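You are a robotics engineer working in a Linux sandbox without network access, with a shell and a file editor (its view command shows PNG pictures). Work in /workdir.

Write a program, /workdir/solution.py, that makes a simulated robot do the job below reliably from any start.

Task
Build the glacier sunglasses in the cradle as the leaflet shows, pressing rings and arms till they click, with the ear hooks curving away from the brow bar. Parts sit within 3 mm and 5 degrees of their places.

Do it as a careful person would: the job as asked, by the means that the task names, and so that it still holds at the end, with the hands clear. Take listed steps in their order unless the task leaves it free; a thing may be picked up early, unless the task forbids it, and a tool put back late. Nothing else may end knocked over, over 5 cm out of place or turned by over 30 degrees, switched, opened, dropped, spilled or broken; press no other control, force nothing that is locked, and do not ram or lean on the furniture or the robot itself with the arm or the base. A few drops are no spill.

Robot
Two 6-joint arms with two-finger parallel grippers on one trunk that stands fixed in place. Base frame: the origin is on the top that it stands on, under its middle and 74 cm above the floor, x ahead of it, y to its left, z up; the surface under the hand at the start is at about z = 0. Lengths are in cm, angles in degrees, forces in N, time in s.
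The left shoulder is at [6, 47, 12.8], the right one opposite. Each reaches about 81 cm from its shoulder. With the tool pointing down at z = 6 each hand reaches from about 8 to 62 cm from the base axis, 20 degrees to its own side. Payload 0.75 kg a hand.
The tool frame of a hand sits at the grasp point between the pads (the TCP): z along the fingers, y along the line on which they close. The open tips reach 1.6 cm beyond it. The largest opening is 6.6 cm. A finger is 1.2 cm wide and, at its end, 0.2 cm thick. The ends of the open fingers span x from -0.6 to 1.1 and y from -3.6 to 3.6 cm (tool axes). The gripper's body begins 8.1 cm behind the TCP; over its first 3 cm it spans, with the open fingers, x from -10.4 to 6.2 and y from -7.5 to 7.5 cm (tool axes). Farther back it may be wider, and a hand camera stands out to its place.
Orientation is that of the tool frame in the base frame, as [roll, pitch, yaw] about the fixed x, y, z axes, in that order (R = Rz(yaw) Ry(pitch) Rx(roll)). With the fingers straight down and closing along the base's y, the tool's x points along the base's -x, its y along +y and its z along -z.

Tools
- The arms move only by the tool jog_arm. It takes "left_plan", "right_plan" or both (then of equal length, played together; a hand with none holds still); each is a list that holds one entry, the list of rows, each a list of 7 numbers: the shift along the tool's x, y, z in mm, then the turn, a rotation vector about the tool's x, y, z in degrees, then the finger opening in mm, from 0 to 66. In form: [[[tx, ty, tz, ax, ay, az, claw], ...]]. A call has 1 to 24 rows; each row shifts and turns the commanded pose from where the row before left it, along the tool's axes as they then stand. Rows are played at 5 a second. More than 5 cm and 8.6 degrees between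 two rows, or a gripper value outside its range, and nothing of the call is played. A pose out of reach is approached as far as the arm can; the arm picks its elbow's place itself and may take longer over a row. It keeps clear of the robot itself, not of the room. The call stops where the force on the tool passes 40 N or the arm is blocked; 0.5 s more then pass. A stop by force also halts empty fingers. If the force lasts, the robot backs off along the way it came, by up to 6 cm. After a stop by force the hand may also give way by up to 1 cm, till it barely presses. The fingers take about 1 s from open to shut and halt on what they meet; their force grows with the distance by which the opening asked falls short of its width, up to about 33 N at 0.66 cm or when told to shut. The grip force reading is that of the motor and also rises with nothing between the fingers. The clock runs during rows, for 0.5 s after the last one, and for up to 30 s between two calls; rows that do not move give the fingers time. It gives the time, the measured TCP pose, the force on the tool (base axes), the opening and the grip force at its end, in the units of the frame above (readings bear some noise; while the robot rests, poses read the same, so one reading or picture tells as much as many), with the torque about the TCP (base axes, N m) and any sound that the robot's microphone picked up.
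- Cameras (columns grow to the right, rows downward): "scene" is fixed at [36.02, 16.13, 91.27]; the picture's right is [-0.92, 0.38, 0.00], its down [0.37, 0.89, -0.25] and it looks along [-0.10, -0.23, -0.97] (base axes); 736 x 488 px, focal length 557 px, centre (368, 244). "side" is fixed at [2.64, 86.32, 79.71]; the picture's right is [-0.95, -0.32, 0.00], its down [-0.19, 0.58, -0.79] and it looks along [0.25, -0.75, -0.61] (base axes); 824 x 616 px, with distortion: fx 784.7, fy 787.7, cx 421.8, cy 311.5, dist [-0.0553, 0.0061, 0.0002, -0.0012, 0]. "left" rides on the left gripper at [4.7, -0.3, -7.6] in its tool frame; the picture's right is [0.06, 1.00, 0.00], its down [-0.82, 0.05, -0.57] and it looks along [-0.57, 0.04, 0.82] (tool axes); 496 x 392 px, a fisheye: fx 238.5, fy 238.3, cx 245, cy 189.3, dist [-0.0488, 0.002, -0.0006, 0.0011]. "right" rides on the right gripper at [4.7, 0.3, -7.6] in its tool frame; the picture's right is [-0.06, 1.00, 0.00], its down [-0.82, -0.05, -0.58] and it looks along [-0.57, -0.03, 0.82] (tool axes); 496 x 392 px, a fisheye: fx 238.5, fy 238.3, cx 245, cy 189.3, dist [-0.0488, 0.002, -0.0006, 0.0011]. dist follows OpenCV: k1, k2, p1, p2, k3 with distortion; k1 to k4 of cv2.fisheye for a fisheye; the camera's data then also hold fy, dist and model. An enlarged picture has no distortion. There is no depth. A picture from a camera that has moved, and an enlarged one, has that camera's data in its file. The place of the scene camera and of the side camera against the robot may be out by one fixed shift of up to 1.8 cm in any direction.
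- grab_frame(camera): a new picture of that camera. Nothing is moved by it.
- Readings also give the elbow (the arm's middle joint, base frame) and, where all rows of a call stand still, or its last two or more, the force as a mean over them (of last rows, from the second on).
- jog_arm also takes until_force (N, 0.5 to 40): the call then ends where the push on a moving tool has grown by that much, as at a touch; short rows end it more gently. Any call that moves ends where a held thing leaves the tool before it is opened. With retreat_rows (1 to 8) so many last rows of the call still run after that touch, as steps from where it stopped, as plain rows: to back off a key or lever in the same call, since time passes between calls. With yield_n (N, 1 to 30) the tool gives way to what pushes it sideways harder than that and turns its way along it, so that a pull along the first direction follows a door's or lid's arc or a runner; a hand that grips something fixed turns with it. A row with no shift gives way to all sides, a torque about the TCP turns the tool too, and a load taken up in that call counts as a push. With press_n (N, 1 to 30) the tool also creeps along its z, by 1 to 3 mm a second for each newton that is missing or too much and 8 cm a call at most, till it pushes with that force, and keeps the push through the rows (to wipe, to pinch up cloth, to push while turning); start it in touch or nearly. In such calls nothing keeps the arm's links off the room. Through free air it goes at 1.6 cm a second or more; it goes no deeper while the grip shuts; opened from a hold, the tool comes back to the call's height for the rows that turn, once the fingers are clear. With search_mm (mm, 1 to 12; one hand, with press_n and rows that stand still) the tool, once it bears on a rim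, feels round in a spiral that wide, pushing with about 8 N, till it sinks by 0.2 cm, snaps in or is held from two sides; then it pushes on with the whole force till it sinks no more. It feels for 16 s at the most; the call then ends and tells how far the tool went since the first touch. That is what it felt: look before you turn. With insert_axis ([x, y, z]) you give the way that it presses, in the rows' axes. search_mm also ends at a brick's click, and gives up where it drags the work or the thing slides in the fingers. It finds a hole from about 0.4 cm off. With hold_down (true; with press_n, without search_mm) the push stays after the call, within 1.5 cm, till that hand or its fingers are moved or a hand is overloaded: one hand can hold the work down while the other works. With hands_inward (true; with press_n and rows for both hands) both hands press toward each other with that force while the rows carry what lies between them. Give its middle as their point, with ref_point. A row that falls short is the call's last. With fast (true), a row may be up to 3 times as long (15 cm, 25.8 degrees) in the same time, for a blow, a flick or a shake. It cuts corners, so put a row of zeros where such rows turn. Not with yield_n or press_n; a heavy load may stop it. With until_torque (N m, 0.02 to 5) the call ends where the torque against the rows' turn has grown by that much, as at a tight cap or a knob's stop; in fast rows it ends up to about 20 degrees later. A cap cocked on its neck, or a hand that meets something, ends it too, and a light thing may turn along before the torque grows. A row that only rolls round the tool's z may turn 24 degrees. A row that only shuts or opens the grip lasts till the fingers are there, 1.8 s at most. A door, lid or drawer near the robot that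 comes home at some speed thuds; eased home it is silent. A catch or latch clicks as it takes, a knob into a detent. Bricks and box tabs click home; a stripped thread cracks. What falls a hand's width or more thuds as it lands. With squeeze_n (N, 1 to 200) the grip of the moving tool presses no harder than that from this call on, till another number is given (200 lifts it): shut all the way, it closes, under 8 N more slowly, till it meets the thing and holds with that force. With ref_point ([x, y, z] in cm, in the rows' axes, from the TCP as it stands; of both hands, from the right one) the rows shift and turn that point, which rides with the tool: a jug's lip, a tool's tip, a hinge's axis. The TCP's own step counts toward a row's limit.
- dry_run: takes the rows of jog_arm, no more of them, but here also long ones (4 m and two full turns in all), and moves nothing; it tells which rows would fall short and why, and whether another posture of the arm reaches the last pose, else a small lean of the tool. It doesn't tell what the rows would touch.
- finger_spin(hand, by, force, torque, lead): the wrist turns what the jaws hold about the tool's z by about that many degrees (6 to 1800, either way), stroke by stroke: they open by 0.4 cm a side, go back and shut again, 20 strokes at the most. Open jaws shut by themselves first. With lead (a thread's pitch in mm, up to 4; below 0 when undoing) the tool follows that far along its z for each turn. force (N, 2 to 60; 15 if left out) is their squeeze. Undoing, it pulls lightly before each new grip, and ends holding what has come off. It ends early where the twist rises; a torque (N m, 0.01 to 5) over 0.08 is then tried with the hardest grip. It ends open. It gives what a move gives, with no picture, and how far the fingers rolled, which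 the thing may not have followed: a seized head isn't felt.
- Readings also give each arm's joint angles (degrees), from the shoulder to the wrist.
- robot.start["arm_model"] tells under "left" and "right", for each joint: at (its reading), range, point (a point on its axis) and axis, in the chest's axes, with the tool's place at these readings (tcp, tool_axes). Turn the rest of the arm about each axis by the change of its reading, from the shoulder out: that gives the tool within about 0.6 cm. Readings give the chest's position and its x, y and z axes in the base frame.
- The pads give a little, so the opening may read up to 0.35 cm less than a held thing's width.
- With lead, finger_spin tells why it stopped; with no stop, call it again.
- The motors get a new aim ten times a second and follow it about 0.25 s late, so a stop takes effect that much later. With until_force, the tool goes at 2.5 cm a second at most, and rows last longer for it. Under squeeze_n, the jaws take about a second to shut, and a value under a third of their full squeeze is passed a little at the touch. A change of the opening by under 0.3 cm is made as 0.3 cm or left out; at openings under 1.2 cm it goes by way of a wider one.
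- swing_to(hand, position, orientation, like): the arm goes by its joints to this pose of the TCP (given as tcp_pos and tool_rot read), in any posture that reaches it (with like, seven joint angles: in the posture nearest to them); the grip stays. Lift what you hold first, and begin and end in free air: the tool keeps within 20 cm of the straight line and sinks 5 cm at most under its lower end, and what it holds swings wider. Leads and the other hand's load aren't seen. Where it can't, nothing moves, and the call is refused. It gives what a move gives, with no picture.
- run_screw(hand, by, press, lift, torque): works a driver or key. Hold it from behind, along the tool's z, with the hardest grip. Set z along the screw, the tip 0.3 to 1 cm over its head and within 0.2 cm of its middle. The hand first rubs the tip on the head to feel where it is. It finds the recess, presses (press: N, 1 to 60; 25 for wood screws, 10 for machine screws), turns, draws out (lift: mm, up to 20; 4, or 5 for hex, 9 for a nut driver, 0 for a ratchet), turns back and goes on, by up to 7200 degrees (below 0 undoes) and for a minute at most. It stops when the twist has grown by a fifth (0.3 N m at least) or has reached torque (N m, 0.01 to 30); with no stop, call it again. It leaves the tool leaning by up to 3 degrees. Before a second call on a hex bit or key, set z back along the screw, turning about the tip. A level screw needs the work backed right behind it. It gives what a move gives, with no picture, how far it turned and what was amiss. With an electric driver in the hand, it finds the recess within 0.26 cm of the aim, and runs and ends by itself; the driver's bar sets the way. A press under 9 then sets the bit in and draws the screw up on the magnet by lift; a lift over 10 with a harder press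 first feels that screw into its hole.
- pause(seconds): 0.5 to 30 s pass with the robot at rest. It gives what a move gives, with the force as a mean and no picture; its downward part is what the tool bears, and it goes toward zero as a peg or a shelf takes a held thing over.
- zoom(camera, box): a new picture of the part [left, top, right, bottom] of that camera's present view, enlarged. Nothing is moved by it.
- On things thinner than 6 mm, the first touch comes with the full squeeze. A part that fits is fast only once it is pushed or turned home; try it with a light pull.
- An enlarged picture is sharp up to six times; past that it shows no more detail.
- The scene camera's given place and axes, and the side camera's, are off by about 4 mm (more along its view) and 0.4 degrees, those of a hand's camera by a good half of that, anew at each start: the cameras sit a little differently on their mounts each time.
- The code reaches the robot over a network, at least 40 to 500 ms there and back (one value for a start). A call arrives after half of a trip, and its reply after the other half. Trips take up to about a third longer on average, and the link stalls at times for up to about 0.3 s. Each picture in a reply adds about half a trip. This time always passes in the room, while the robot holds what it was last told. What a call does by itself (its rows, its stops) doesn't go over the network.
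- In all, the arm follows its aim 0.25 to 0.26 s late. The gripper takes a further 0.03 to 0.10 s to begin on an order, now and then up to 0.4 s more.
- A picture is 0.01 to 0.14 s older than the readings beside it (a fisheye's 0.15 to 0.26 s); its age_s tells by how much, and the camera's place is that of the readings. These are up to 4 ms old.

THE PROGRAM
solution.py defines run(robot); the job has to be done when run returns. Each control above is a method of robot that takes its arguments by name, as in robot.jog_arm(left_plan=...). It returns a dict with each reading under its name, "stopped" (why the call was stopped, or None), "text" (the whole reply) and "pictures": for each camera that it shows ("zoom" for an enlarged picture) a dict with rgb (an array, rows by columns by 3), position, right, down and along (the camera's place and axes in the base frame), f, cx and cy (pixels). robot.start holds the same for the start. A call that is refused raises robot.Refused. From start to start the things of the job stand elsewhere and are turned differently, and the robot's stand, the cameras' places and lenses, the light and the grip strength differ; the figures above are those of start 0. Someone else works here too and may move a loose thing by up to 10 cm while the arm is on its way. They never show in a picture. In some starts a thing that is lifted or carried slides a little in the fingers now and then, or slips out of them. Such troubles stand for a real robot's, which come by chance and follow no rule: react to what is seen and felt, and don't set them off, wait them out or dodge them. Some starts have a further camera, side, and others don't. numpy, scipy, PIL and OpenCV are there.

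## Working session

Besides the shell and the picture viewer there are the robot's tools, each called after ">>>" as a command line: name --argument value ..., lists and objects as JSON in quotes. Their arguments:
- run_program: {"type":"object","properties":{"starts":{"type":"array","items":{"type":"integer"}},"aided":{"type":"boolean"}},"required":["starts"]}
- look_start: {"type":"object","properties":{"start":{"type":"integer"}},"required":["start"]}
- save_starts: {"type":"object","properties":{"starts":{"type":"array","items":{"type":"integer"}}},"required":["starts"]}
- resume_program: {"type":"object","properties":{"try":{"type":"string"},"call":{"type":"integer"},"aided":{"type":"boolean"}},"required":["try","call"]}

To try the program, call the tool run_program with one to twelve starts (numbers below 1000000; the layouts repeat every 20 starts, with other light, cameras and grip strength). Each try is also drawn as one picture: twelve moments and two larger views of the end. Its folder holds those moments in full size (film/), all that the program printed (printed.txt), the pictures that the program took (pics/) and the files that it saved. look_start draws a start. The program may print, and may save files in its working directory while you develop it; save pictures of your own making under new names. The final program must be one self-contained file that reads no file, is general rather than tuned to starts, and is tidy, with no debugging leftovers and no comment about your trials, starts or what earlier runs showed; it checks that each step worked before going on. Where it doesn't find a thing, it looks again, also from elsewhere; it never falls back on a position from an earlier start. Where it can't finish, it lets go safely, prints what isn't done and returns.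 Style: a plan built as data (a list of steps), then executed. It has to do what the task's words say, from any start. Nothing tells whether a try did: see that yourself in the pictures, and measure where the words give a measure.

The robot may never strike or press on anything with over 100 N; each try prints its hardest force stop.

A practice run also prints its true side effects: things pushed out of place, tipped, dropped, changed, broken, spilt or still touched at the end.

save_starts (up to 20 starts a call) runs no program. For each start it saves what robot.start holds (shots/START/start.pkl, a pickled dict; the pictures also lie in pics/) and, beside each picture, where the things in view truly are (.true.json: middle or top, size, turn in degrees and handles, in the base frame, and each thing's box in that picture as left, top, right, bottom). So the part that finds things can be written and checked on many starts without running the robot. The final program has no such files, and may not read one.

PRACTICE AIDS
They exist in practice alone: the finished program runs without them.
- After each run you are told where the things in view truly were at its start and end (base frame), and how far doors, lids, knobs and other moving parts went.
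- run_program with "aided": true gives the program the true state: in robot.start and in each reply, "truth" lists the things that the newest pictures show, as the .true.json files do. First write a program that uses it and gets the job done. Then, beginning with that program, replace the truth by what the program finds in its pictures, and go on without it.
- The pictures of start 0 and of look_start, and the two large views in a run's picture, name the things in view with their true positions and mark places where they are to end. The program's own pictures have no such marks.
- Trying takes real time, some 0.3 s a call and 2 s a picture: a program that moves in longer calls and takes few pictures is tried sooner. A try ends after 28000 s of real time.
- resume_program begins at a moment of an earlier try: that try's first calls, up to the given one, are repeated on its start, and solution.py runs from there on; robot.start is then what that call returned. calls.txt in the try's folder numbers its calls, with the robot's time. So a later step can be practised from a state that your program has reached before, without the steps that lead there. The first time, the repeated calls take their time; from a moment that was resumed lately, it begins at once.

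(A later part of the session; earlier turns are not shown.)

```bash
cd /workdir && cat src/j_skills.py
```

```text
# ---------------------------------------------------------------------------
# Handling a part: taking it, bringing it over a seat, and the ways of making it fast
# ---------------------------------------------------------------------------

HARDEST = 34    # N with which a part is pressed at the most
PADS = pose((0, 0, 1.2))    # where the pads bear, in the tool's frame


def behold(scene, hands, part, focus=None, radius=None):
    """Look at a part, which may have shifted a little; it has to be there."""
    part.loosen(0.05, 1)
    seen = scene.look(hands, part.middle if focus is None else focus, radius or span(part))
    if not seen.sees(part):
        raise Trouble(f'the {part.name} is not where it was')
    return seen


def disturb(scene, part):
    """Allow for a touch having moved a part, what it rests on, and the board."""
    part.loosen(0.1, 2, afresh=True)
    for host in part.lineage()[1:]:
        if host in scene.parts:
            host.loosen(0.05, 0.5)
    scene.jolt()


def grip(scene, hand, part, grasp):
    def target(distance):
        return backed(part.T @ grasp.pose, distance)

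    set_opening(hand, grasp.wide)
    travel(scene, hand, target(BACK_OFF))
    behold(scene, [hand], part)
    back = -target(0)[:3, 2]
    if lack(hand, target(BACK_OFF), back=back)[0] > grasp.spare / 4:
        settle(hand, target(BACK_OFF - 1), grasp.spare / 5, 1.0, back=back)
    set_opening(hand, grasp.opening)
    settle(hand, target(1.5), 0.15, 0.4, back=back)
    behold(scene, [hand], part)
    settle(hand, shifted(target(0), 0.25 * Z), 0.07, 0.15, back=back)
    if lack(hand, shifted(target(0), 0.25 * Z), back=back)[0] > 0.2:
        raise Trouble(f'the fingers do not come round the {part.name}')
    advance(hand, -Z, hand.tool.T[2, 3] - target(0)[2, 3] + (0.4 if grasp.feel else -0.04))
    ease(hand)
    set_opening(hand, 0, squeeze_n=grasp.squeeze)
    scene.rest()
    if not -0.25 < hand.width - grasp.width < 0.2:
        set_opening(hand, grasp.opening)
        raise Trouble(f'the fingers did not close on the {part.name}')
    pads, pivot = hand.tool.T @ PADS, grasp.pose @ PADS
    askew = untwist(inv(pads) @ part.T @ pivot) * grasp.freedom
    part.put(pads @ twist(askew) @ inv(pivot), hand.tool, pivot, grasp.freedom)
    part.loosen(0.1, 2.5, afresh=True)
    hand.held, hand.held_width = part, hand.width
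    scene.jolt()


def let_go(scene, hand):
    """Open the fingers and draw them away."""
    part, hand.held = hand.held, None
    set_opening(hand, hand.width + (0.5 if hand.width > 3 else 1.4))
    disturb(scene, part)
    draw(hand, 1, -hand.tool.T[:3, 2])
    spread(scene, hand)
    draw(hand, BACK_OFF - 2, -hand.tool.T[:3, 2], 1.0)


def pass_on(scene, hand, meeting):
    part = hand.held
    travel(scene, hand, meeting.pose @ inv(part.local))
    behold(scene, [hand], part)
    grip(scene, hand.partner, part, meeting.grasp)
    let_go(scene, hand)
    behold(scene, [hand.partner], part)


def set_aside(scene, hand):
    """Put what the hand holds on the bare table, however it is held."""
    part = hand.held
    for spot, yaw in itertools.product(LAY_DOWN, (0, 30, -30, 60, -60, 90, -90)):
        T = pose((*spot, 0), turn(Z, yaw) @ hand.tool.T[:3, :3])
        T = shifted(T, (3 - apply(T @ part.local, part.shape.corners)[:, 2].min()) * Z)
        q = hand.joints(T)
        if np.isfinite(hand.chain.strain(q)) and find_way(scene, hand, q):
            travel(scene, hand, T)
            break
    advance(hand, -Z, hand.tool.T[2, 3], 0.6)
    ease(hand)
    part.put(part.T)
    let_go(scene, hand)


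def watchers(scene, hand, focus):
    """The hand and, if it can get a view of the focus from another side, its partner."""
    T = vantage(scene, hand.partner, focus, unit(focus - hand.camera.T[:3, 3]))
    if T is None or find_way(scene, hand.partner, hand.partner.joints(T)) is None:
        return [hand]
    travel(scene, hand.partner, T)
    set_opening(hand.partner, WIDEST)
    return scene.hands


def misplacement(part, seat):
    """How far a part's foot is beside a seat's axis and above the seat, and the angle by which it is off."""
    d = part.T[:3, 3] - seat.at()[:3, 3]
    round_part = SAME[part.name] is ALL_ROUND
    angle = angle_between(part.T[:3, 2], seat.at()[:3, 2]) if round_part else gap(part.T, seat.at())[1]
    return np.linalg.norm(np.cross(d, seat.up)), d @ seat.up, angle


def line_up(scene, hand, seat):
    """Bring the held part just over the mouth of a seat. Gives the hands that watch it."""
    part = hand.held

    def hover(height, within, level):
        settle(hand, seat.at(seat.mouth + height) @ inv(part.local), within, level, part.local[:3, 3], seat.up)
        return behold(scene, hands, part, seat.at(seat.mouth + height / 2)[:3, 3], min(span(part), 3) + height)

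    travel(scene, hand, seat.at(seat.mouth + 2.5) @ inv(part.local))
    behold(scene, [hand], part)
    hands = watchers(scene, hand, seat.at(seat.mouth + 0.3)[:3, 3]) if seat.mouth else [hand]
    hover(1.5, 0.2, 0.4)
    for allowed in (0.05, 0.05, 0.06, 0.07, 0.08) if seat.mouth else (0.5, 0.5, 1.0):
        seen = hover(0.35, 0.8 * allowed, 0.15)
        if seat.host is not scene.board and not seen.sees(seat.host, 0.4, 10):
            raise Trouble(f'the {seat.host.name} is not where it was')
        aside, _, angle = misplacement(part, seat)
        if aside < allowed and angle < 0.5 + 15 * allowed:
            return hands
    raise Trouble(f'the {part.name} does not come into line')


def touch_down(hand, seat):
    """Lower the held part till it bears."""
    advance(hand, -seat.up, misplacement(hand.held, seat)[1] + 0.4)


def press(hand, way, clicks):
    """Press harder and harder till there have been more clicks, or the force is spent. Tells whether there have."""
    start = hand.tool.T[:3, 3]
    for _ in range(20):
        if hand.clicks > clicks or hand.push > HARDEST or (hand.tool.T[:3, 3] - start) @ way > 1.2:
            break
        nudge(hand, shifted(hand.tool.T, 0.25 * way), 0.08)
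    ease(hand)
    return hand.clicks > clicks


def lay(scene, hand, seat):
    """Set the held part down in a seat, or let it fall the last bit where the fingers can't follow."""
    part, clicks = hand.held, hand.clicks
    touch_down(hand, seat)
    ease(hand)
    if misplacement(part, seat)[1] > max(seat.drop + 0.3, seat.mouth - 0.6):
        raise Trouble(f'the {part.name} does not go down')
    part.put(seat.at() @ twist(untwist(inv(seat.at()) @ part.T) * (0.5, 0.5, 0, 0, 0, 1)), seat.host)
    part.fast = hand.clicks > clicks
    let_go(scene, hand)


def plug(scene, hand, seat):
    """Press the held part into its socket till it clicks."""
    part, clicks = hand.held, hand.clicks
    touch_down(hand, seat)
    if misplacement(part, seat)[1] > seat.mouth - 0.2 or not press(hand, -seat.up, clicks):
        raise Trouble(f'the {part.name} did not click')
    part.put(seat.at(), seat.host, pose(), (0.3, 0.3, 0.3, 0.2, 0.2, 0.05))
    part.fast = True
    let_go(scene, hand)


def slide(scene, hand, seat):
    """Thread the held part on and lead it all the way down."""
    part, moving = hand.held, True
    post(scene, hand.partner)
    while moving and misplacement(part, seat)[1] > 1.0:
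        above = misplacement(part, seat)[1]
        track = seat.at() @ inv(part.local) if above < seat.mouth - 1 else None
        moving = advance(hand, -seat.up, min(2.0, above - 0.8), 0.6, TOUCH + 1, track)
        behold(scene, [hand], part)
    lay(scene, hand, seat)


def tamp(scene, part):
    """Press a ring that lies in its rim with two fingertips, till it clicks."""
    def tips(yaw, lean):
        return part.T @ pose((0, 0, 0.5), tool_axes(yaw, lean)) @ pose((-0.07, 0, -FINGERTIP))

    def awkwardness(hand, yaw, lean):
        q = hand.joints(backed(tips(yaw, lean), 1.5))
        if np.isinf(hand.chain.strain(q)) or scene.clearance(hand.outline_at(q, 4.5)) < 0.4:
            return np.inf
        distance, angle = gap(hand.tool.T, tips(yaw, lean))
        return hand.chain.strain(q) + lean / 5 + distance / 20 + angle / 100

    hand, *how = min(itertools.product(scene.hands, ALL_ROUND, (0, 10)), key=lambda way: awkwardness(*way))
    if gap(hand.tool.T, tips(*how))[0] > 6:
        post(scene, hand.partner)
    set_opening(hand, 4.5)
    travel(scene, hand, backed(tips(*how), 2.5))
    settle(hand, backed(tips(*how), 1.5), 0.2, 0.4)
    behold(scene, [hand], part)
    clicks = hand.clicks
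    settle(hand, shifted(tips(*how), 0.3 * Z), 0.07, 0.2)
    part.fast = press(hand, -Z, clicks)
    disturb(scene, part)
    draw(hand, 2, Z, 1.0)
    behold(scene, [hand], part)
    if not part.fast:
        raise Trouble(f'the {part.name} did not click')
```

```bash
cd /workdir && cat src/k_plan.py
```

```text
# ---------------------------------------------------------------------------
# The plan, in the leaflet's order, and its execution
# ---------------------------------------------------------------------------

TRIES = 8                   # setbacks in one step after which the job is given up
NEAR, SQUARE = 0.24, 4.7    # cm and degrees within which a part counts as being in its place


@dataclass(frozen=True)
class Step:
    """A part of some kind goes to a place on what an earlier step built."""
    name: str
    kind: str
    onto: str
    place: tuple
    mouth: float             # cm above its place at which it begins to enter
    enter: object            # how the hand that holds it brings it in
    drop: float = 0.0        # cm above its place at which the fingers meet the host
    clicks: bool = False     # it is done only once it has clicked
    fasten: object = None    # what makes it click once it lies there


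def pair(kind, onto, place, *how, **more):
    x, y, z = place
    return [Step(f'{side} {kind}', kind, onto.format(side=side), (x, s * y, z), *how, **more)
            for side, s in (('left', 1), ('right', -1))]


PLAN = [
    Step('frame', 'frame', 'cradle', (0, 0, MAT_TOP), 0.6, lay),
    *pair('lens', 'frame', (0, RIM_Y, LIP_TOP), 0.7, lay, drop=0.6),
    *pair('ring', 'frame', (0, RIM_Y, 0.4), 0.25, lay, drop=0.1, clicks=True, fasten=tamp),
    *pair('arm', 'frame', (SOCKET_X, SOCKET_Y, SOCKET_TOP - TENON), TENON, plug, clicks=True),
    *pair('shield', '{side} arm', (0, 0, TENON), ARM_LENGTH - TENON, slide),
    *pair('hook', '{side} arm', (0, 0, ARM_LENGTH - HOOK_DEPTH), HOOK_DEPTH, lay),
]


class Job:
    def __init__(self, robot):
        self.scene = Scene(robot, [step.kind for step in PLAN])
        self.parts = {'cradle': self.scene.board}    # the part that each step uses
        self.failed = []                             # grasps that have not worked
        self.surveyed = False

    def survey(self):
        """Find the board; parts that have a stand are first looked for on it."""
        scene = self.scene
        scene.parts = []
        for kind, stands in STANDS.items():
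            for part, (at, _) in zip([part for part in scene.stock if part.name == kind], stands):
                part.put(pose(at))
                part.loosen(0.05, 1, afresh=True)
                scene.parts.append(part)
        find_board(scene)
        for hand in scene.hands:
            post(scene, hand)
            calibrate(scene, hand)
            scene.look([hand])
        self.surveyed = True

    def seats(self, step):
        return [Seat(self.parts[step.onto], pose(step.place, turn(Z, yaw)), step.mouth, step.drop)
                for yaw in SAME[step.kind]]

    def nearest_seat(self, step):
        return min(self.seats(step), key=lambda seat: gap(self.parts[step.name].T, seat.at())[1])

    def in_place(self, step):
        part = self.parts.get(step.name)
        if part not in self.scene.parts or self.scene.holder(part):
            return False
        aside, above, angle = misplacement(part, self.nearest_seat(step))
        proud = 0.15 if step.fasten and not part.fast else 0.0
        return part.fast or np.hypot(aside, above - proud) < NEAR and angle < SQUARE

    def done(self, step):
        return self.in_place(step) and (self.parts[step.name].fast or not step.clicks)

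    def find_again(self, step):
        """Look closely for a step's part, first where it was last known to be or would have fallen."""
        part, seat = self.parts[step.name], self.nearest_seat(step)
        over_seat = misplacement(part, seat)[0] < 1.5
        search(self.scene, part, [seat.at(), part.T] if over_seat else [fallen(part)])
        if misplacement(part, self.nearest_seat(step))[0] < 1.5:
            part.put(part.T, seat.host)

    def next_step(self):
        """Find what has gone missing or seems out of place, and give the first step that is not done."""
        scene = self.scene
        if not any(hand.held for hand in scene.hands):
            for part in scene.stock:
                if part not in self.parts.values() and (part not in scene.parts or part.missed > 1):
                    search(scene, part, [part.T] if part in scene.parts else [])
        for step in PLAN:
            part = self.parts.get(step.name)
            if part and not scene.holder(part) and not part.fast and (part.missed > 1 or not self.in_place(step)):
                self.empty_hands()
                self.find_again(step)
            if not self.done(step):
                return step
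        return None

    def choose(self, step):
        """The spare part of the step's kind that is the easiest to bring."""
        spare = [part for part in self.scene.stock if part.name == step.kind and part not in self.parts.values()]
        goals = dict.fromkeys(self.seats(step), 0.0)
        return min(spare, key=lambda part: len(spare) > 1 and Planner(self.scene, part).first_leg(goals).cost)

    def carry(self, part, goals, enter):
        """Take a part to one of the goals, with halts on the way if need be, and bring it in."""
        scene = self.scene
        for _ in range(6):
            holder = scene.holder(part)
            leg = Planner(scene, part, self.failed).first_leg(goals, holder)
            if leg.hand is None:
                self.empty_hands()
                raise Trouble(f'no grasp brings the {part.name} to its place')
            post(scene, leg.hand.partner)
            if holder is None:
                self.failed.append(leg.grasp)
                grip(scene, leg.hand, part, leg.grasp)
                draw(leg.hand, LIFT[part.name])
                extricate(scene, leg.hand)
                behold(scene, [leg.hand], part)
                self.failed.pop()
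            if isinstance(leg.end, Meeting):
                pass_on(scene, leg.hand, leg.end)
                continue
            hands = line_up(scene, leg.hand, leg.end)
            (enter if leg.end in goals else lay)(scene, leg.hand, leg.end)
            behold(scene, hands, part)
            if leg.end in goals:
                return
        raise Trouble(f'the {part.name} does not get to its place')

    def do(self, step):
        if step.name not in self.parts:
            self.parts[step.name] = self.choose(step)
        part = self.parts[step.name]
        if not (self.in_place(step) and step.fasten):
            self.carry(part, dict.fromkeys(self.seats(step), 0.0), step.enter)
        if self.in_place(step) and step.fasten and not part.fast:
            step.fasten(self.scene, part)
        if not self.done(step):
            raise Trouble(f'the {part.name} is not in its place')

    def empty_hands(self):
        for hand in self.scene.hands:
            if hand.held:
                set_aside(self.scene, hand)

    def recover(self):
        """After a setback: note what has been lost, and get the hands clear."""
        scene = self.scene
        scene.rest()
        for hand in scene.hands:
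            part = hand.held
            if part and hand.width < hand.held_width - 0.25:
                hand.held = None
                if part.parent is hand.tool:
                    part.put(part.T)
                    scene.forget(part)
            extricate(scene, hand)
            if hand.held is None:
                spread(scene, hand)
            elif part.missed:
                set_aside(scene, hand)

    def inspect(self):
        """Look the whole work over from two sides, and leave the hands clear of it."""
        views_of(self.scene, apply(self.parts['frame'].T, (0, 0, 6)), 7)
        for hand in self.scene.hands:
            post(self.scene, hand)

    def finish(self):
        """Let go of whatever is held, and take the hands away."""
        self.recover()
        self.empty_hands()
        for hand in self.scene.hands:
            post(self.scene, hand)


def run(robot):
    job = Job(robot)
    setbacks, name, troubled, inspected = {}, 'survey', False, False
    while setbacks.get(name, 0) < TRIES:
        try:
            if troubled:
                job.recover()
            if not job.surveyed:
                job.survey()
            troubled, step = False, job.next_step()
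            if step:
                name, inspected = step.name, False
                job.do(step)
            elif inspected:
                break
            else:
                name, inspected = 'inspection', True
                job.inspect()
        except (Trouble, robot.Refused) as trouble:
            print(f'{name}: {trouble}')
            setbacks[name], troubled = setbacks.get(name, 0) + 1, True
    try:
        job.finish()
    except (Trouble, robot.Refused) as trouble:
        print(f'The hands could not be taken away: {trouble}')
    left = [step.name for step in PLAN if not job.done(step)]
    print(f'Not done: {", ".join(left)}.' if left else 'The sunglasses are built.')
```

```bash
cd /workdir && cat src/a_geometry.py src/b_shapes.py src/c_vision.py
```

```text
import itertools
import re
from dataclasses import dataclass, field

import cv2
import numpy as np
from scipy.linalg import block_diag
from scipy.spatial import ConvexHull
from scipy.spatial.transform import Rotation

# ---------------------------------------------------------------------------
# Poses (4 x 4 matrices; lengths in cm)
# ---------------------------------------------------------------------------

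X, Y, Z = np.eye(3)


def pose(p=(0, 0, 0), R=None):
    T = np.eye(4)
    T[:3, 3] = p
    if R is not None:
        T[:3, :3] = R
    return T


def inv(T):
    return pose(-T[:3, :3].T @ T[:3, 3], T[:3, :3].T)


def apply(T, P):
    return np.asarray(P, float) @ T[:3, :3].T + T[:3, 3]


def rot(v):
    return cv2.Rodrigues(np.array(v, float))[0]


def rotvec(R):
    v = np.array([R[2, 1] - R[1, 2], R[0, 2] - R[2, 0], R[1, 0] - R[0, 1]]) / 2
    sine, cosine = np.sqrt(v @ v), (R[0, 0] + R[1, 1] + R[2, 2] - 1) / 2
    if cosine < -0.99:
        return Rotation.from_matrix(R).as_rotvec()
    return v * np.arctan2(sine, cosine) / max(sine, 1e-12)


def turn(axis, degrees):
    return rot(np.radians(degrees) * np.asarray(axis, float))


def twist(d):
    """The pose that shifts by d[:3] and turns by the rotation vector d[3:]."""
    return pose(d[:3], rot(d[3:]))


def untwist(T):
    return np.r_[T[:3, 3], rotvec(T[:3, :3])]


def adjoint(T):
    """The matrix that takes a small twist in the frame T to the frame that T is given in."""
    R = T[:3, :3]
    return np.block([[R, np.cross(T[:3, 3], R.T).T], [np.zeros((3, 3)), R]])


def shifted(T, d):
    return pose(d) @ T


def unit(v):
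    v = np.asarray(v, float)
    return v / np.maximum(np.linalg.norm(v, axis=-1, keepdims=True), 1e-12)


def nearest_rotation(M):
    u, _, v = np.linalg.svd(M)
    return u @ v


def angle_between(a, b):
    return np.degrees(np.arccos(np.clip(unit(a) @ unit(b), -1, 1)))


def gap(A, B):
    """Distance (cm) and angle (degrees) between two poses."""
    d = untwist(inv(A) @ B)
    return np.linalg.norm(d[:3]), np.degrees(np.linalg.norm(d[3:]))


def blend(A, B, s):
    return pose(A[:3, 3] + s * (B[:3, 3] - A[:3, 3]),
                rot(s * rotvec(B[:3, :3] @ A[:3, :3].T)) @ A[:3, :3])


def line(A, B, stride):
    """Poses from A to B, at most stride (cm) and 2.5 times as many degrees apart."""
    distance, angle = gap(A, B)
    n = max(1, int(np.ceil(max(distance, 0.4 * angle) / stride)))
    return [blend(A, B, (k + 1) / n) for k in range(n)]


def tool_axes(yaw, tilt=0.0):
    """Fingers down, then leaning by tilt toward the compass direction yaw."""
    return turn(Z, yaw) @ turn(Y, -tilt) @ np.diag([-1.0, 1.0, -1.0])


# ---------------------------------------------------------------------------
# Shapes: unions of convex pieces
# ---------------------------------------------------------------------------

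class Shape:
    """A rigid shape made of convex pieces, each given as (corner points, material)."""

    def __init__(self, pieces, grain=0.2):
        self.corners = np.vstack([v for v, _ in pieces])
        self.material = np.array([MATERIALS.index(m) for _, m in pieces])
        self.low = np.array([v.min(0) for v, _ in pieces])
        self.high = np.array([v.max(0) for v, _ in pieces])
        self.centre = (self.low + self.high) / 2
        self.radius = np.array([np.linalg.norm(v - c, axis=1).max()
                                for (v, _), c in zip(pieces, self.centre)])
        planes, edges, normals, first = [], [], [], 0
        for k, (v, _) in enumerate(pieces):
            hull = ConvexHull(v)
            eq = hull.equations
            planes.append(eq[np.unique(eq.round(5) + 0.0, axis=0, return_index=True)[1]])
            for i, (face, neighbours) in enumerate(zip(hull.simplices, hull.neighbors)):
                for n, j in enumerate(neighbours):
                    if j > i and eq[i, :3] @ eq[j, :3] < 0.99995:
                        edges.append([*(np.delete(face, n) + first), k])
                        normals.append([eq[i, :3], eq[j, :3]])
            first += len(v)
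        most = max(map(len, planes))
        self.planes = np.array([np.resize(p, (most, 4)) for p in planes])
        self.edges, self.normals = np.array(edges), np.array(normals)
        self.middle = (self.corners.min(0) + self.corners.max(0)) / 2
        self.half = np.ptp(self.corners, axis=0) / 2
        lines = [np.linspace(a, b, 2 + int(np.linalg.norm(b - a) / grain))
                 for a, b in self.corners[self.edges[:, :2]]]
        points = np.vstack([self.corners] + lines)
        self.points = points[np.unique((points / grain).round(), axis=0, return_index=True)[1]]

    def cast(self, eye, rays):
        """Distance to the first hit of each ray, and the piece that is hit."""
        to = self.centre - eye
        along = rays @ to.T
        near = (to ** 2).sum(1) - along ** 2 < self.radius ** 2
        ray, piece = np.nonzero(near & (along > -self.radius))
        planes = self.planes[piece]
        slope = np.einsum('nkj,nj->nk', planes[..., :3], rays[ray])
        slope[np.abs(slope) < 1e-12] = 1e-12
        t = -(planes[..., :3] @ eye + planes[..., 3]) / slope
        enter = np.where(slope < 0, t, -np.inf).max(1, initial=-np.inf)
        hit = (enter < np.where(slope > 0, t, np.inf).min(1, initial=np.inf)) & (enter > 0)
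        order = np.flatnonzero(hit)[np.argsort(-enter[hit])]
        depth, which = np.full(len(rays), np.inf), np.zeros(len(rays), int)
        depth[ray[order]], which[ray[order]] = enter[order], piece[order]
        return depth, which

    def distance(self, P, within=3.0):
        """Rough distance of each point from the shape, negative inside, at most within."""
        out = np.full(len(P), float(within))
        near = np.flatnonzero((np.abs(P - self.middle) < self.half + within).all(1))
        if len(near):
            outside = (np.maximum(P[near, None] - self.high, self.low - P[near, None])).max(2)
            point, piece = np.nonzero(outside < within)
            planes = self.planes[piece]
            d = np.einsum('nkj,nj->nk', planes[..., :3], P[near[point]]) + planes[..., 3]
            np.minimum.at(out, near[point], np.maximum(d.max(1), outside[point, piece]))
        return out

    def outline(self, eye):
        """Edges that part a face turned toward the eye from one turned away."""
        facing = np.einsum('nkj,nj->nk', self.normals, eye - self.corners[self.edges[:, 0]]) > 0
        return self.edges[facing[:, 0] != facing[:, 1]]


def section(z, wide_x, wide_y, corner=0.0, at=(0, 0)):
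    """A level rectangle, with rounded corners if a corner radius is given."""
    arc = [(0, 0)] if corner == 0 else [(0, 1), (0.293, 0.293), (1, 0)]
    return np.array([(at[0] + sx * (wide_x / 2 - a * corner), at[1] + sy * (wide_y / 2 - b * corner), z)
                     for sx in (-1, 1) for sy in (-1, 1) for a, b in arc])


def box(z0, z1, wide_x, wide_y, corner=0.0, at=(0, 0)):
    return np.vstack([section(z, wide_x, wide_y, corner, at) for z in (z0, z1)])


def circle(z, radius, at=(0, 0), n=40):
    a = np.arange(n) * 2 * np.pi / n
    radius *= 1 + (np.pi / n) ** 2 / 3
    return np.c_[at[0] + radius * np.cos(a), at[1] + radius * np.sin(a), np.full(n, z)]


def disc(z0, z1, radius, at=(0, 0), n=40):
    return np.vstack([circle(z, radius, at, n) for z in (z0, z1)])


def tube(z0, z1, inner, outer, at=(0, 0), n=36):
    rims = np.array([circle(z, r, at, n) for z in (z0, z1) for r in (inner, outer)])
    return [np.vstack([rims[:, i - 1], rims[:, i]]) for i in range(n)]


def of(material, *pieces):
    return [(np.asarray(p, float), material) for p in pieces]
# ---------------------------------------------------------------------------
# What the things look like. The world's frame lies under the cradle's middle,
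# with x toward the brow bar's side; each part's frame is upright when it is built in.
# ---------------------------------------------------------------------------

COLOURS = {'room': (140, 134, 120), 'table': (146, 136, 118), 'wood': (150, 115, 72), 'mat': (188, 182, 164),
           'steel': (75, 73, 68), 'yellow': (158, 122, 20), 'glass': (12, 11, 9), 'grey': (54, 50, 45),
           'brown': (58, 30, 12), 'red': (105, 24, 15), 'finger': (25, 23, 20), 'paper': (170, 160, 143)}
SHADE = {'steel': 0.35, 'mat': 0.15, 'glass': 0.4, 'room': 0.4, 'paper': 0.2, 'table': 0.25}
MATERIALS = list(COLOURS)
BOTH = (1, -1)

BOARD_TOP, MAT_TOP = 0.6, 2.6
RIM_Y, RIM_TOP, LIP_TOP = 3.6, 0.6, 0.2
SOCKET_X, SOCKET_Y, SOCKET_TOP = 0.8, 7.05, 1.2
ARM_LENGTH, TENON, HOOK_DEPTH = 11.5, 0.78, 1.88
FINGERTIP = 1.6


def board_shape():
    cradle = np.vstack([section(BOARD_TOP, 9, 18, 0.2), section(2.3, 9, 18, 0.2),
                        section(2.44, 8.88, 17.88, 0.14), section(2.5, 8.6, 17.6)])
    pins = [np.vstack([disc(MAT_TOP, 2.95, 0.3, at, 12), circle(3.2, 0.15, at, 12)])
            for at in itertools.product((2.45, -2.45), (5.52, -5.52))]
    return Shape(
        of('wood', box(0, BOARD_TOP, 20, 54, at=(2.5, 0)),
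           *[box(BOARD_TOP, 3.1, 2.0, 1.6, 0.1, (9.7, 3 * s)) for s in BOTH],
           *[disc(BOARD_TOP, 1.6, 2.2, (-2, y), 20) for y in (-13.5, -22.5)],
           *[box(BOARD_TOP, 1.4, 0.8, 0.6, at=(9.1, y)) for y in (-20, -24.5)],
           *[box(BOARD_TOP, 1.9, 0.8, 0.35, at=(8.5, y)) for y in (-10, -15)],
           *[box(BOARD_TOP, 1.5, 6.6, 0.7, at=(8.5, y)) for y in (13, 20)])
        + of('steel', cradle, *pins, *[disc(BOARD_TOP, 1.8, 1.4, (-2, y), 20) for y in (12.5, 21.5)])
        + of('mat', box(2.5, MAT_TOP, 8, 17)), grain=0.3)


def frame_shape():
    pieces = [box(0, 0.5, 0.66, 2.2, at=(0.74, 0)), box(0, 0.33, 0.28, 4.4, at=(2.31, 0))]
    for s in BOTH:
        pieces += tube(LIP_TOP, RIM_TOP - 0.04, 2.35, 2.75, (0, s * RIM_Y))
        pieces += tube(0, LIP_TOP, 2.08, 2.74, (0, s * RIM_Y))
        pieces += [box(0, SOCKET_TOP, 1.5, 1.0, 0.19, (SOCKET_X, s * SOCKET_Y)),
                   box(0.1, 0.6, 0.8, 0.5, at=(SOCKET_X, s * 6.35))]
    return Shape(of('yellow', *pieces))


def arm_shape():
    blade = np.vstack([box(TENON, 8.59, 0.89, 0.4, 0.08), section(9.37, 0.43, 0.23, 0.06)])
    tip = np.vstack([box(9.37, ARM_LENGTH - 0.15, 0.4, 0.2, 0.04), section(ARM_LENGTH, 0.22, 0.08)])
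    return Shape(of('yellow', blade) + of('steel', tip, box(0, TENON, 0.6, 0.3, 0.04)))


def shield_shape():
    wings = [(s * x, y, z) for s in BOTH for y in (0.11, -0.11) for x, z in ((2.25, 0), (1.97, 1.15), (0.7, 2.8))]
    return Shape(of('brown', box(0, 3.0, 1.39, 0.9, 0.17), wings))


def hook_shape():
    bend = [circle(0, 0.33 - 0.1 * a / 90, n=10) @ turn(Y, -a).T + (-2.19, 0, 1.98) + 2.19 * turn(Y, -a) @ X
            for a in range(0, 91, 15)]
    return Shape(of('red', box(0, 2.14, 0.86, 0.65, 0.17), *map(np.vstack, zip(bend, bend[1:]))))


def finger_shape(side):
    """A finger in the tool's frame, with its pad at y = 0."""
    wedge = [(x, y, FINGERTIP) for x in (-0.45, 0.6) for y in (0, 0.15)]
    wedge += [(1.72, 0.52, -3.9), (1.72, 2.38, -3.9)] + [(x, y, -5.8) for x in (-2.82, 1.6) for y in (0.69, 2.54)]
    knuckle = [(x, y, z) for y in (0.6, 2.56)
               for x, z in ((1.6, -3.9), (2.35, -4.45), (2.6, -5.1), (2.4, -5.7), (1.8, -6.15), (0, -5))]
    root = box(-8.1, -5.7, 4.7, 1.9, at=(-0.48, 1.62))
    return Shape(of('finger', *[np.array(p) * (1, side, 1) for p in (wedge, knuckle, root)]), grain=0.3)


def palm_shape():
    """The gripper's body with its rail, its cameras and the wrist."""
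    return Shape(of('finger', box(-11.2, -8.1, 5.6, 15, at=(-0.4, 0)), box(-10.5, -7.5, 4, 2.8, at=(4.3, 0)),
                    box(-13.5, -8.1, 5.5, 5, at=(-8.2, 0)), box(-14, -10.5, 7, 4, at=(-4.5, 0)),
                    box(-23, -11, 6.5, 7.5)), grain=0.8)


SHAPES = {
    'board': board_shape(), 'frame': frame_shape(), 'arm': arm_shape(), 'shield': shield_shape(),
    'hook': hook_shape(), 'lens': Shape(of('glass', disc(0, 0.2, 2.25, n=48))),
    'ring': Shape(of('grey', *tube(0.33, 0.5, 2.05, 2.64), *tube(0, 0.33, 2.07, 2.28))),
    'table': Shape(of('table', box(-2, 0, 80, 150)), grain=50),
    'leaflet': Shape(of('paper', np.vstack([section(0, 20, 56, at=(26.3, 0)), section(27, 1, 56, at=(35, 0))])), grain=3),
    'finger+': finger_shape(1), 'finger-': finger_shape(-1), 'palm': palm_shape(),
    'forearm': Shape(of('finger', box(-33, 0, 6, 6)), grain=2),
}

UPRIGHT, FLAT, OVERTURNED = np.eye(3), turn(X, 90), turn(X, 180)
# The ways in which each part can come to rest, the usual one first.
RESTS = {'frame': [UPRIGHT, OVERTURNED], 'lens': [UPRIGHT], 'ring': [UPRIGHT, OVERTURNED],
         'arm': [UPRIGHT, FLAT, turn(Y, 90)], 'shield': [UPRIGHT, FLAT, OVERTURNED], 'hook': [UPRIGHT, FLAT, FLAT.T]}
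# The board's stands for parts: where a part sits on each, and how far it has to be lifted off.
STANDS = {'lens': [((-2, y, 1.8), 0.0) for y in (12.5, 21.5)], 'ring': [((-2, y, 1.6), 0.4) for y in (-13.5, -22.5)],
          'arm': [((9.7, y, BOARD_TOP), 2.5) for y in (3, -3)], 'hook': [((9.12, y, 1.45), 1.0) for y in (-20, -24.5)]}
# ---------------------------------------------------------------------------
# Seeing: fit the outlines of the shapes to the edges in the pictures
# ---------------------------------------------------------------------------

DARK = 12.0            # added to colours before their logarithm is taken
MODEL_ERROR = 0.012    # cm by which a true edge may lie off a shape's edge


@dataclass(eq=False)
class Body:
    """A shape at a pose, given in the frame of its parent, with the covariance of that pose."""
    name: str
    shape: Shape = None
    local: np.ndarray = field(default_factory=pose)
    parent: 'Body' = None
    matched: bool = True
    doubt: np.ndarray = field(default_factory=lambda: 1e-8 * np.eye(6))
    pivot: np.ndarray = field(default_factory=pose)    # the frame, in its own, in which it shifts and turns
    freedom: object = 1.0                              # how freely, along and about each axis
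    fast: bool = False                                 # it has clicked into its parent
    missed: int = 0                                    # looks on end that should have shown it, and did not

    @property
    def T(self):
        return self.local if self.parent is None else self.parent.T @ self.local

    @property
    def middle(self):
        return apply(self.T, self.shape.middle)

    def put(self, T, parent=None, pivot=None, freedom=1.0):
        self.parent, self.freedom, self.missed = parent, freedom, 0
        self.local = T if parent is None else inv(parent.T) @ T
        self.pivot = pose(self.shape.middle) if pivot is None else pivot

    def lineage(self):
        return [self] + ([] if self.parent is None else self.parent.lineage())

    def loosen(self, shift, degrees, afresh=False):
        """Allow for unseen motion."""
        A = adjoint(self.pivot) * np.repeat([shift, np.radians(degrees)], 3) * self.freedom
        self.doubt = A @ A.T + (0 if afresh else self.doubt)


class Shot:
    """A picture, taken by a camera that is a Body (x right, y down, z ahead)."""

    def __init__(self, picture, camera):
        self.camera = camera
        self.screens = []    # bodies that stood in its view, but have moved on since
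        self.rgb = picture['rgb'].astype(np.float32)
        self.size = np.array(self.rgb.shape[1::-1])
        self.f = np.array([picture['f'], picture.get('fy', picture['f'])])
        self.centre = np.array([picture['cx'], picture['cy']]) - 0.5
        self.fisheye = picture['dist'] if picture.get('model') == 'fisheye' else None

    def bend(self, a):
        return a * np.polyval([*self.fisheye[::-1], 1], a * a)

    def project(self, P):
        """Pixels of points that are given in the camera's frame."""
        if self.fisheye is None:
            return self.centre + self.f * P[..., :2] / np.maximum(P[..., 2:], 1e-3)
        r = np.maximum(np.linalg.norm(P[..., :2], axis=-1, keepdims=True), 1e-9)
        return self.centre + self.f * P[..., :2] / r * self.bend(np.minimum(np.arctan2(r, P[..., 2:]), 1.5))

    def rays(self, uv):
        """Unit rays of pixels, in the camera's frame."""
        xy = (uv - self.centre) / self.f
        if self.fisheye is None:
            return unit(np.concatenate([xy, np.ones_like(xy[..., :1])], axis=-1))
        table = np.linspace(0, 1.5, 300)
        a = np.interp(np.linalg.norm(xy, axis=-1, keepdims=True), self.bend(table), table)
        return np.concatenate([unit(xy) * np.sin(a), np.cos(a)], axis=-1)

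    def pixels(self, P):
        return self.project(apply(inv(self.camera.T), P))

    def shows(self, uv, margin=3):
        inside = ((uv > margin) & (uv < self.size - 1 - margin)).all(-1)
        if self.fisheye is not None:
            inside &= np.linalg.norm(uv - self.centre, axis=-1) < self.size[0] / 2 - 5 - margin
        return inside

    def colours(self, uv):
        uv = uv.astype(np.float32)
        return cv2.remap(self.rgb, uv[..., 0], uv[..., 1], cv2.INTER_LINEAR, borderMode=cv2.BORDER_REPLICATE)

    def cast(self, bodies, uv):
        """What the pixels should show: distance, number of the body, and material."""
        rays, C = self.rays(uv), self.camera.T
        depth, number = np.full(len(uv), np.inf), np.full(len(uv), -1)
        material = np.full(len(uv), MATERIALS.index('room'))
        for k, body in enumerate(bodies):
            V = inv(body.T) @ C
            d, piece = body.shape.cast(V[:3, 3], rays @ V[:3, :3].T)
            nearer = d < depth
            depth[nearer], number[nearer] = d[nearer], k
            material[nearer] = body.shape.material[piece[nearer]]
        return depth, number, material


def edge_weights():
    """For each pair of materials, weights on log colour that make their step about 1."""
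    logs = np.log(np.array([COLOURS[m] for m in MATERIALS]) + DARK)
    shade = np.array([SHADE.get(m, 0.3) for m in MATERIALS])
    weights = np.zeros((len(logs), len(logs), 3))
    for a, b in itertools.permutations(range(len(logs)), 2):
        step = logs[a] - logs[b]
        w = np.linalg.solve(0.012 * np.eye(3) + shade[a] ** 2 + shade[b] ** 2, step)
        if w @ step > 2.0:
            weights[a, b] = w / (w @ step)
    return weights


EDGE_WEIGHTS = edge_weights()


def outline_samples(shot, body, bodies, spacing):
    """Points on the visible outline of a body, with the colour step expected across each."""
    shape, V = body.shape, inv(shot.camera.T) @ body.T
    edges = shape.outline(inv(V)[:3, 3])
    A, B = (apply(V, shape.corners[edges[:, i]]) for i in (0, 1))
    sweep = np.arccos(np.clip((unit(A) * unit(B)).sum(1), -1, 1))
    wanted = np.minimum(sweep * shot.f[0] / spacing, 400)
    count = np.diff(np.floor(np.cumsum(np.r_[0.5, wanted]))).astype(int)
    e = np.repeat(np.arange(len(edges)), count)
    s = (np.arange(len(e)) - np.repeat(np.cumsum(count) - count, count) + 0.5) / count[e]
    P = A[e] + s[:, None] * (B - A)[e]
    uv = shot.project(P)
    keep = shot.shows(uv, 5) & (P[:, 2] > 0.5)
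    e, s, P, uv = e[keep], s[keep], P[keep], uv[keep]
    along = unit(shot.project(P + 0.01 * unit(B - A)[e]) - uv)
    normal = np.c_[along[:, 1], -along[:, 0]]
    inward = shot.project(P + 0.01 * unit(apply(V, shape.centre[edges[e, 2]]) - P)) - uv
    normal *= np.where((normal * inward).sum(1) > 0, -1, 1)[:, None]
    probes = uv + np.array([-2.0, -0.1, 0.1, 2.5])[:, None, None] * normal
    depth, number, material = (a.reshape(4, -1) for a in shot.cast(bodies + shot.screens, probes.reshape(-1, 2)))
    weights = EDGE_WEIGHTS[material[1], material[2]]
    keep = ((number[1] == bodies.index(body)) & (depth[1] > np.linalg.norm(P, axis=1) - 0.6)
            & (material[1] == shape.material[edges[e, 2]]) & (material[0] == material[1])
            & (material[2] == material[3]) & weights.any(1))
    return dict(P=apply(inv(V), P[keep]), normal=normal[keep], weights=weights[keep],
                edge=edges[e[keep]], s=s[keep], pair=material[1:3, keep].T)


def find_edges(shot, uv, normal, weights, reach):
    """Offset (px) along each normal of the best matching edge within reach; nan where none is."""
    n = int(np.ceil(reach.max())) + 4
    t = np.arange(-n, n + 1)
    along = np.c_[-normal[:, 1], normal[:, 0]]
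    line = uv[:, None] + t[:, None] * normal[:, None]
    colour = sum(shot.colours(line + k * along[:, None]) for k in (-2, -1, 0, 1, 2)) / 5
    level = np.einsum('ntc,nc->nt', np.log(colour + DARK), weights)
    step = (level[:, :-4] + level[:, 1:-3] - level[:, 3:-1] - level[:, 4:]) / 2
    t = t[2:-2]
    peak = np.zeros(step.shape, bool)
    peak[:, 1:-1] = (step[:, 1:-1] >= step[:, :-2]) & (step[:, 1:-1] > step[:, 2:]) & (step[:, 1:-1] > 0.2)
    peak &= (np.abs(t) <= reach[:, None] + 0.5) & shot.shows(line[:, 2:-2])
    score = np.where(peak, np.minimum(step, 0.8) * np.exp(-0.7 * (t / reach[:, None]) ** 2), 0)
    best = np.clip(score.argmax(1), 2, len(t) - 3)
    window = colour[np.arange(len(uv))[:, None], best[:, None] + np.arange(-2, 7).clip(-1, 5)[1:-1]]
    rise = np.diff(window, axis=1)
    rise = np.maximum(np.einsum('ntc,nc->nt', rise, window[:, -2] - window[:, 1]), 0) ** 2
    offset = t[best] + (rise @ (np.arange(6) - 2.5)) / np.maximum(rise.sum(1), 1e-9)
    return np.where(score.max(1) > 0, offset, np.nan)


def residual_rows(shot, body, samples, free):
    """Pixels of the samples, and how their offsets change with the free poses and with place."""
    P = apply(body.T, samples['P'])
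    uv = shot.pixels(P)
    slope = np.einsum('knj,nj->nk', shot.pixels(P + 1e-3 * np.eye(3)[:, None]) - uv, samples['normal']) * 1e3
    J = np.zeros((len(P), 6 * len(free)))
    moved, seeing = body.lineage(), shot.camera.lineage()
    for k, other in enumerate(free):
        sign = (other in moved) - (other in seeing)
        if sign:
            T = other.T
            J[:, 6 * k:6 * k + 6] = sign * np.c_[slope @ T[:3, :3], np.cross(P - T[:3, 3], slope) @ T[:3, :3]]
    return uv, J, slope


@dataclass
class Fit:
    """The outcome of a fit: for each body, how many samples were looked for and were found."""
    sought: dict
    found: dict
    shots: list
    detail: list

    def share(self, body):
        return self.found.get(body, 0) / max(self.sought.get(body, 0), 1)

    def sees(self, body, share=0.5, least=15):
        return self.found.get(body, 0) >= least and self.share(body) >= share


def fit(shots, bodies, free, rounds=7, spacing=9):
    """Move the free bodies, within their doubts, till the outlines lie on the pictures' edges."""
    before = [body.local for body in free]
    doubt = block_diag(*[body.doubt for body in free])
    prior, d = np.linalg.inv(doubt), np.zeros(len(doubt))
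    for stage in range(rounds):
        if stage in (0, 2, rounds - 2):
            groups = [(shot, body, outline_samples(shot, body, bodies, spacing))
                      for shot in shots for body in bodies if body.matched]
            groups = [group for group in groups if len(group[2]['P'])]
        targets = []
        for shot, body, samples in groups:
            uv, J, slope = residual_rows(shot, body, samples, free)
            floor = np.hypot(0.45, MODEL_ERROR * np.linalg.norm(slope, axis=1))
            reach = np.clip(2.5 * np.sqrt(((J @ doubt) * J).sum(1)), 2 + 2 * floor, 70)
            offset = find_edges(shot, uv, samples['normal'], samples['weights'], reach)
            targets.append(((uv * samples['normal']).sum(1) + offset, floor, reach))
        for narrow in (0.5, 0.2, 0.08):
            H, g, detail = prior.copy(), -prior @ d, []
            for (shot, body, samples), (target, floor, reach) in zip(groups, targets):
                uv, J, _ = residual_rows(shot, body, samples, free)
                miss = np.nan_to_num(target - (uv * samples['normal']).sum(1), nan=1e3)
                scale = np.maximum(floor, narrow * reach)
                w = (1 + (miss / scale / 2) ** 2) ** -2 / scale ** 2 / 4
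                H += J.T @ (w[:, None] * J)
                g += J.T @ (w * miss)
                detail.append((shot, body, samples, uv, miss, floor))
            d = d + np.linalg.solve(H, g)
            for body, T, step in zip(free, before, d.reshape(-1, 6)):
                body.local = T @ twist(step)
        after = np.linalg.inv(H)
        doubt = 0.25 * doubt + after
    for k, body in enumerate(free):
        body.doubt = after[6 * k:6 * k + 6, 6 * k:6 * k + 6]
    sought, found = {}, {}
    for _, body, _, _, miss, floor in detail:
        sought[body] = sought.get(body, 0) + len(miss)
        found[body] = found.get(body, 0) + int((np.abs(miss) < 2.5 * floor).sum())
    return Fit(sought, found, shots, detail)
```

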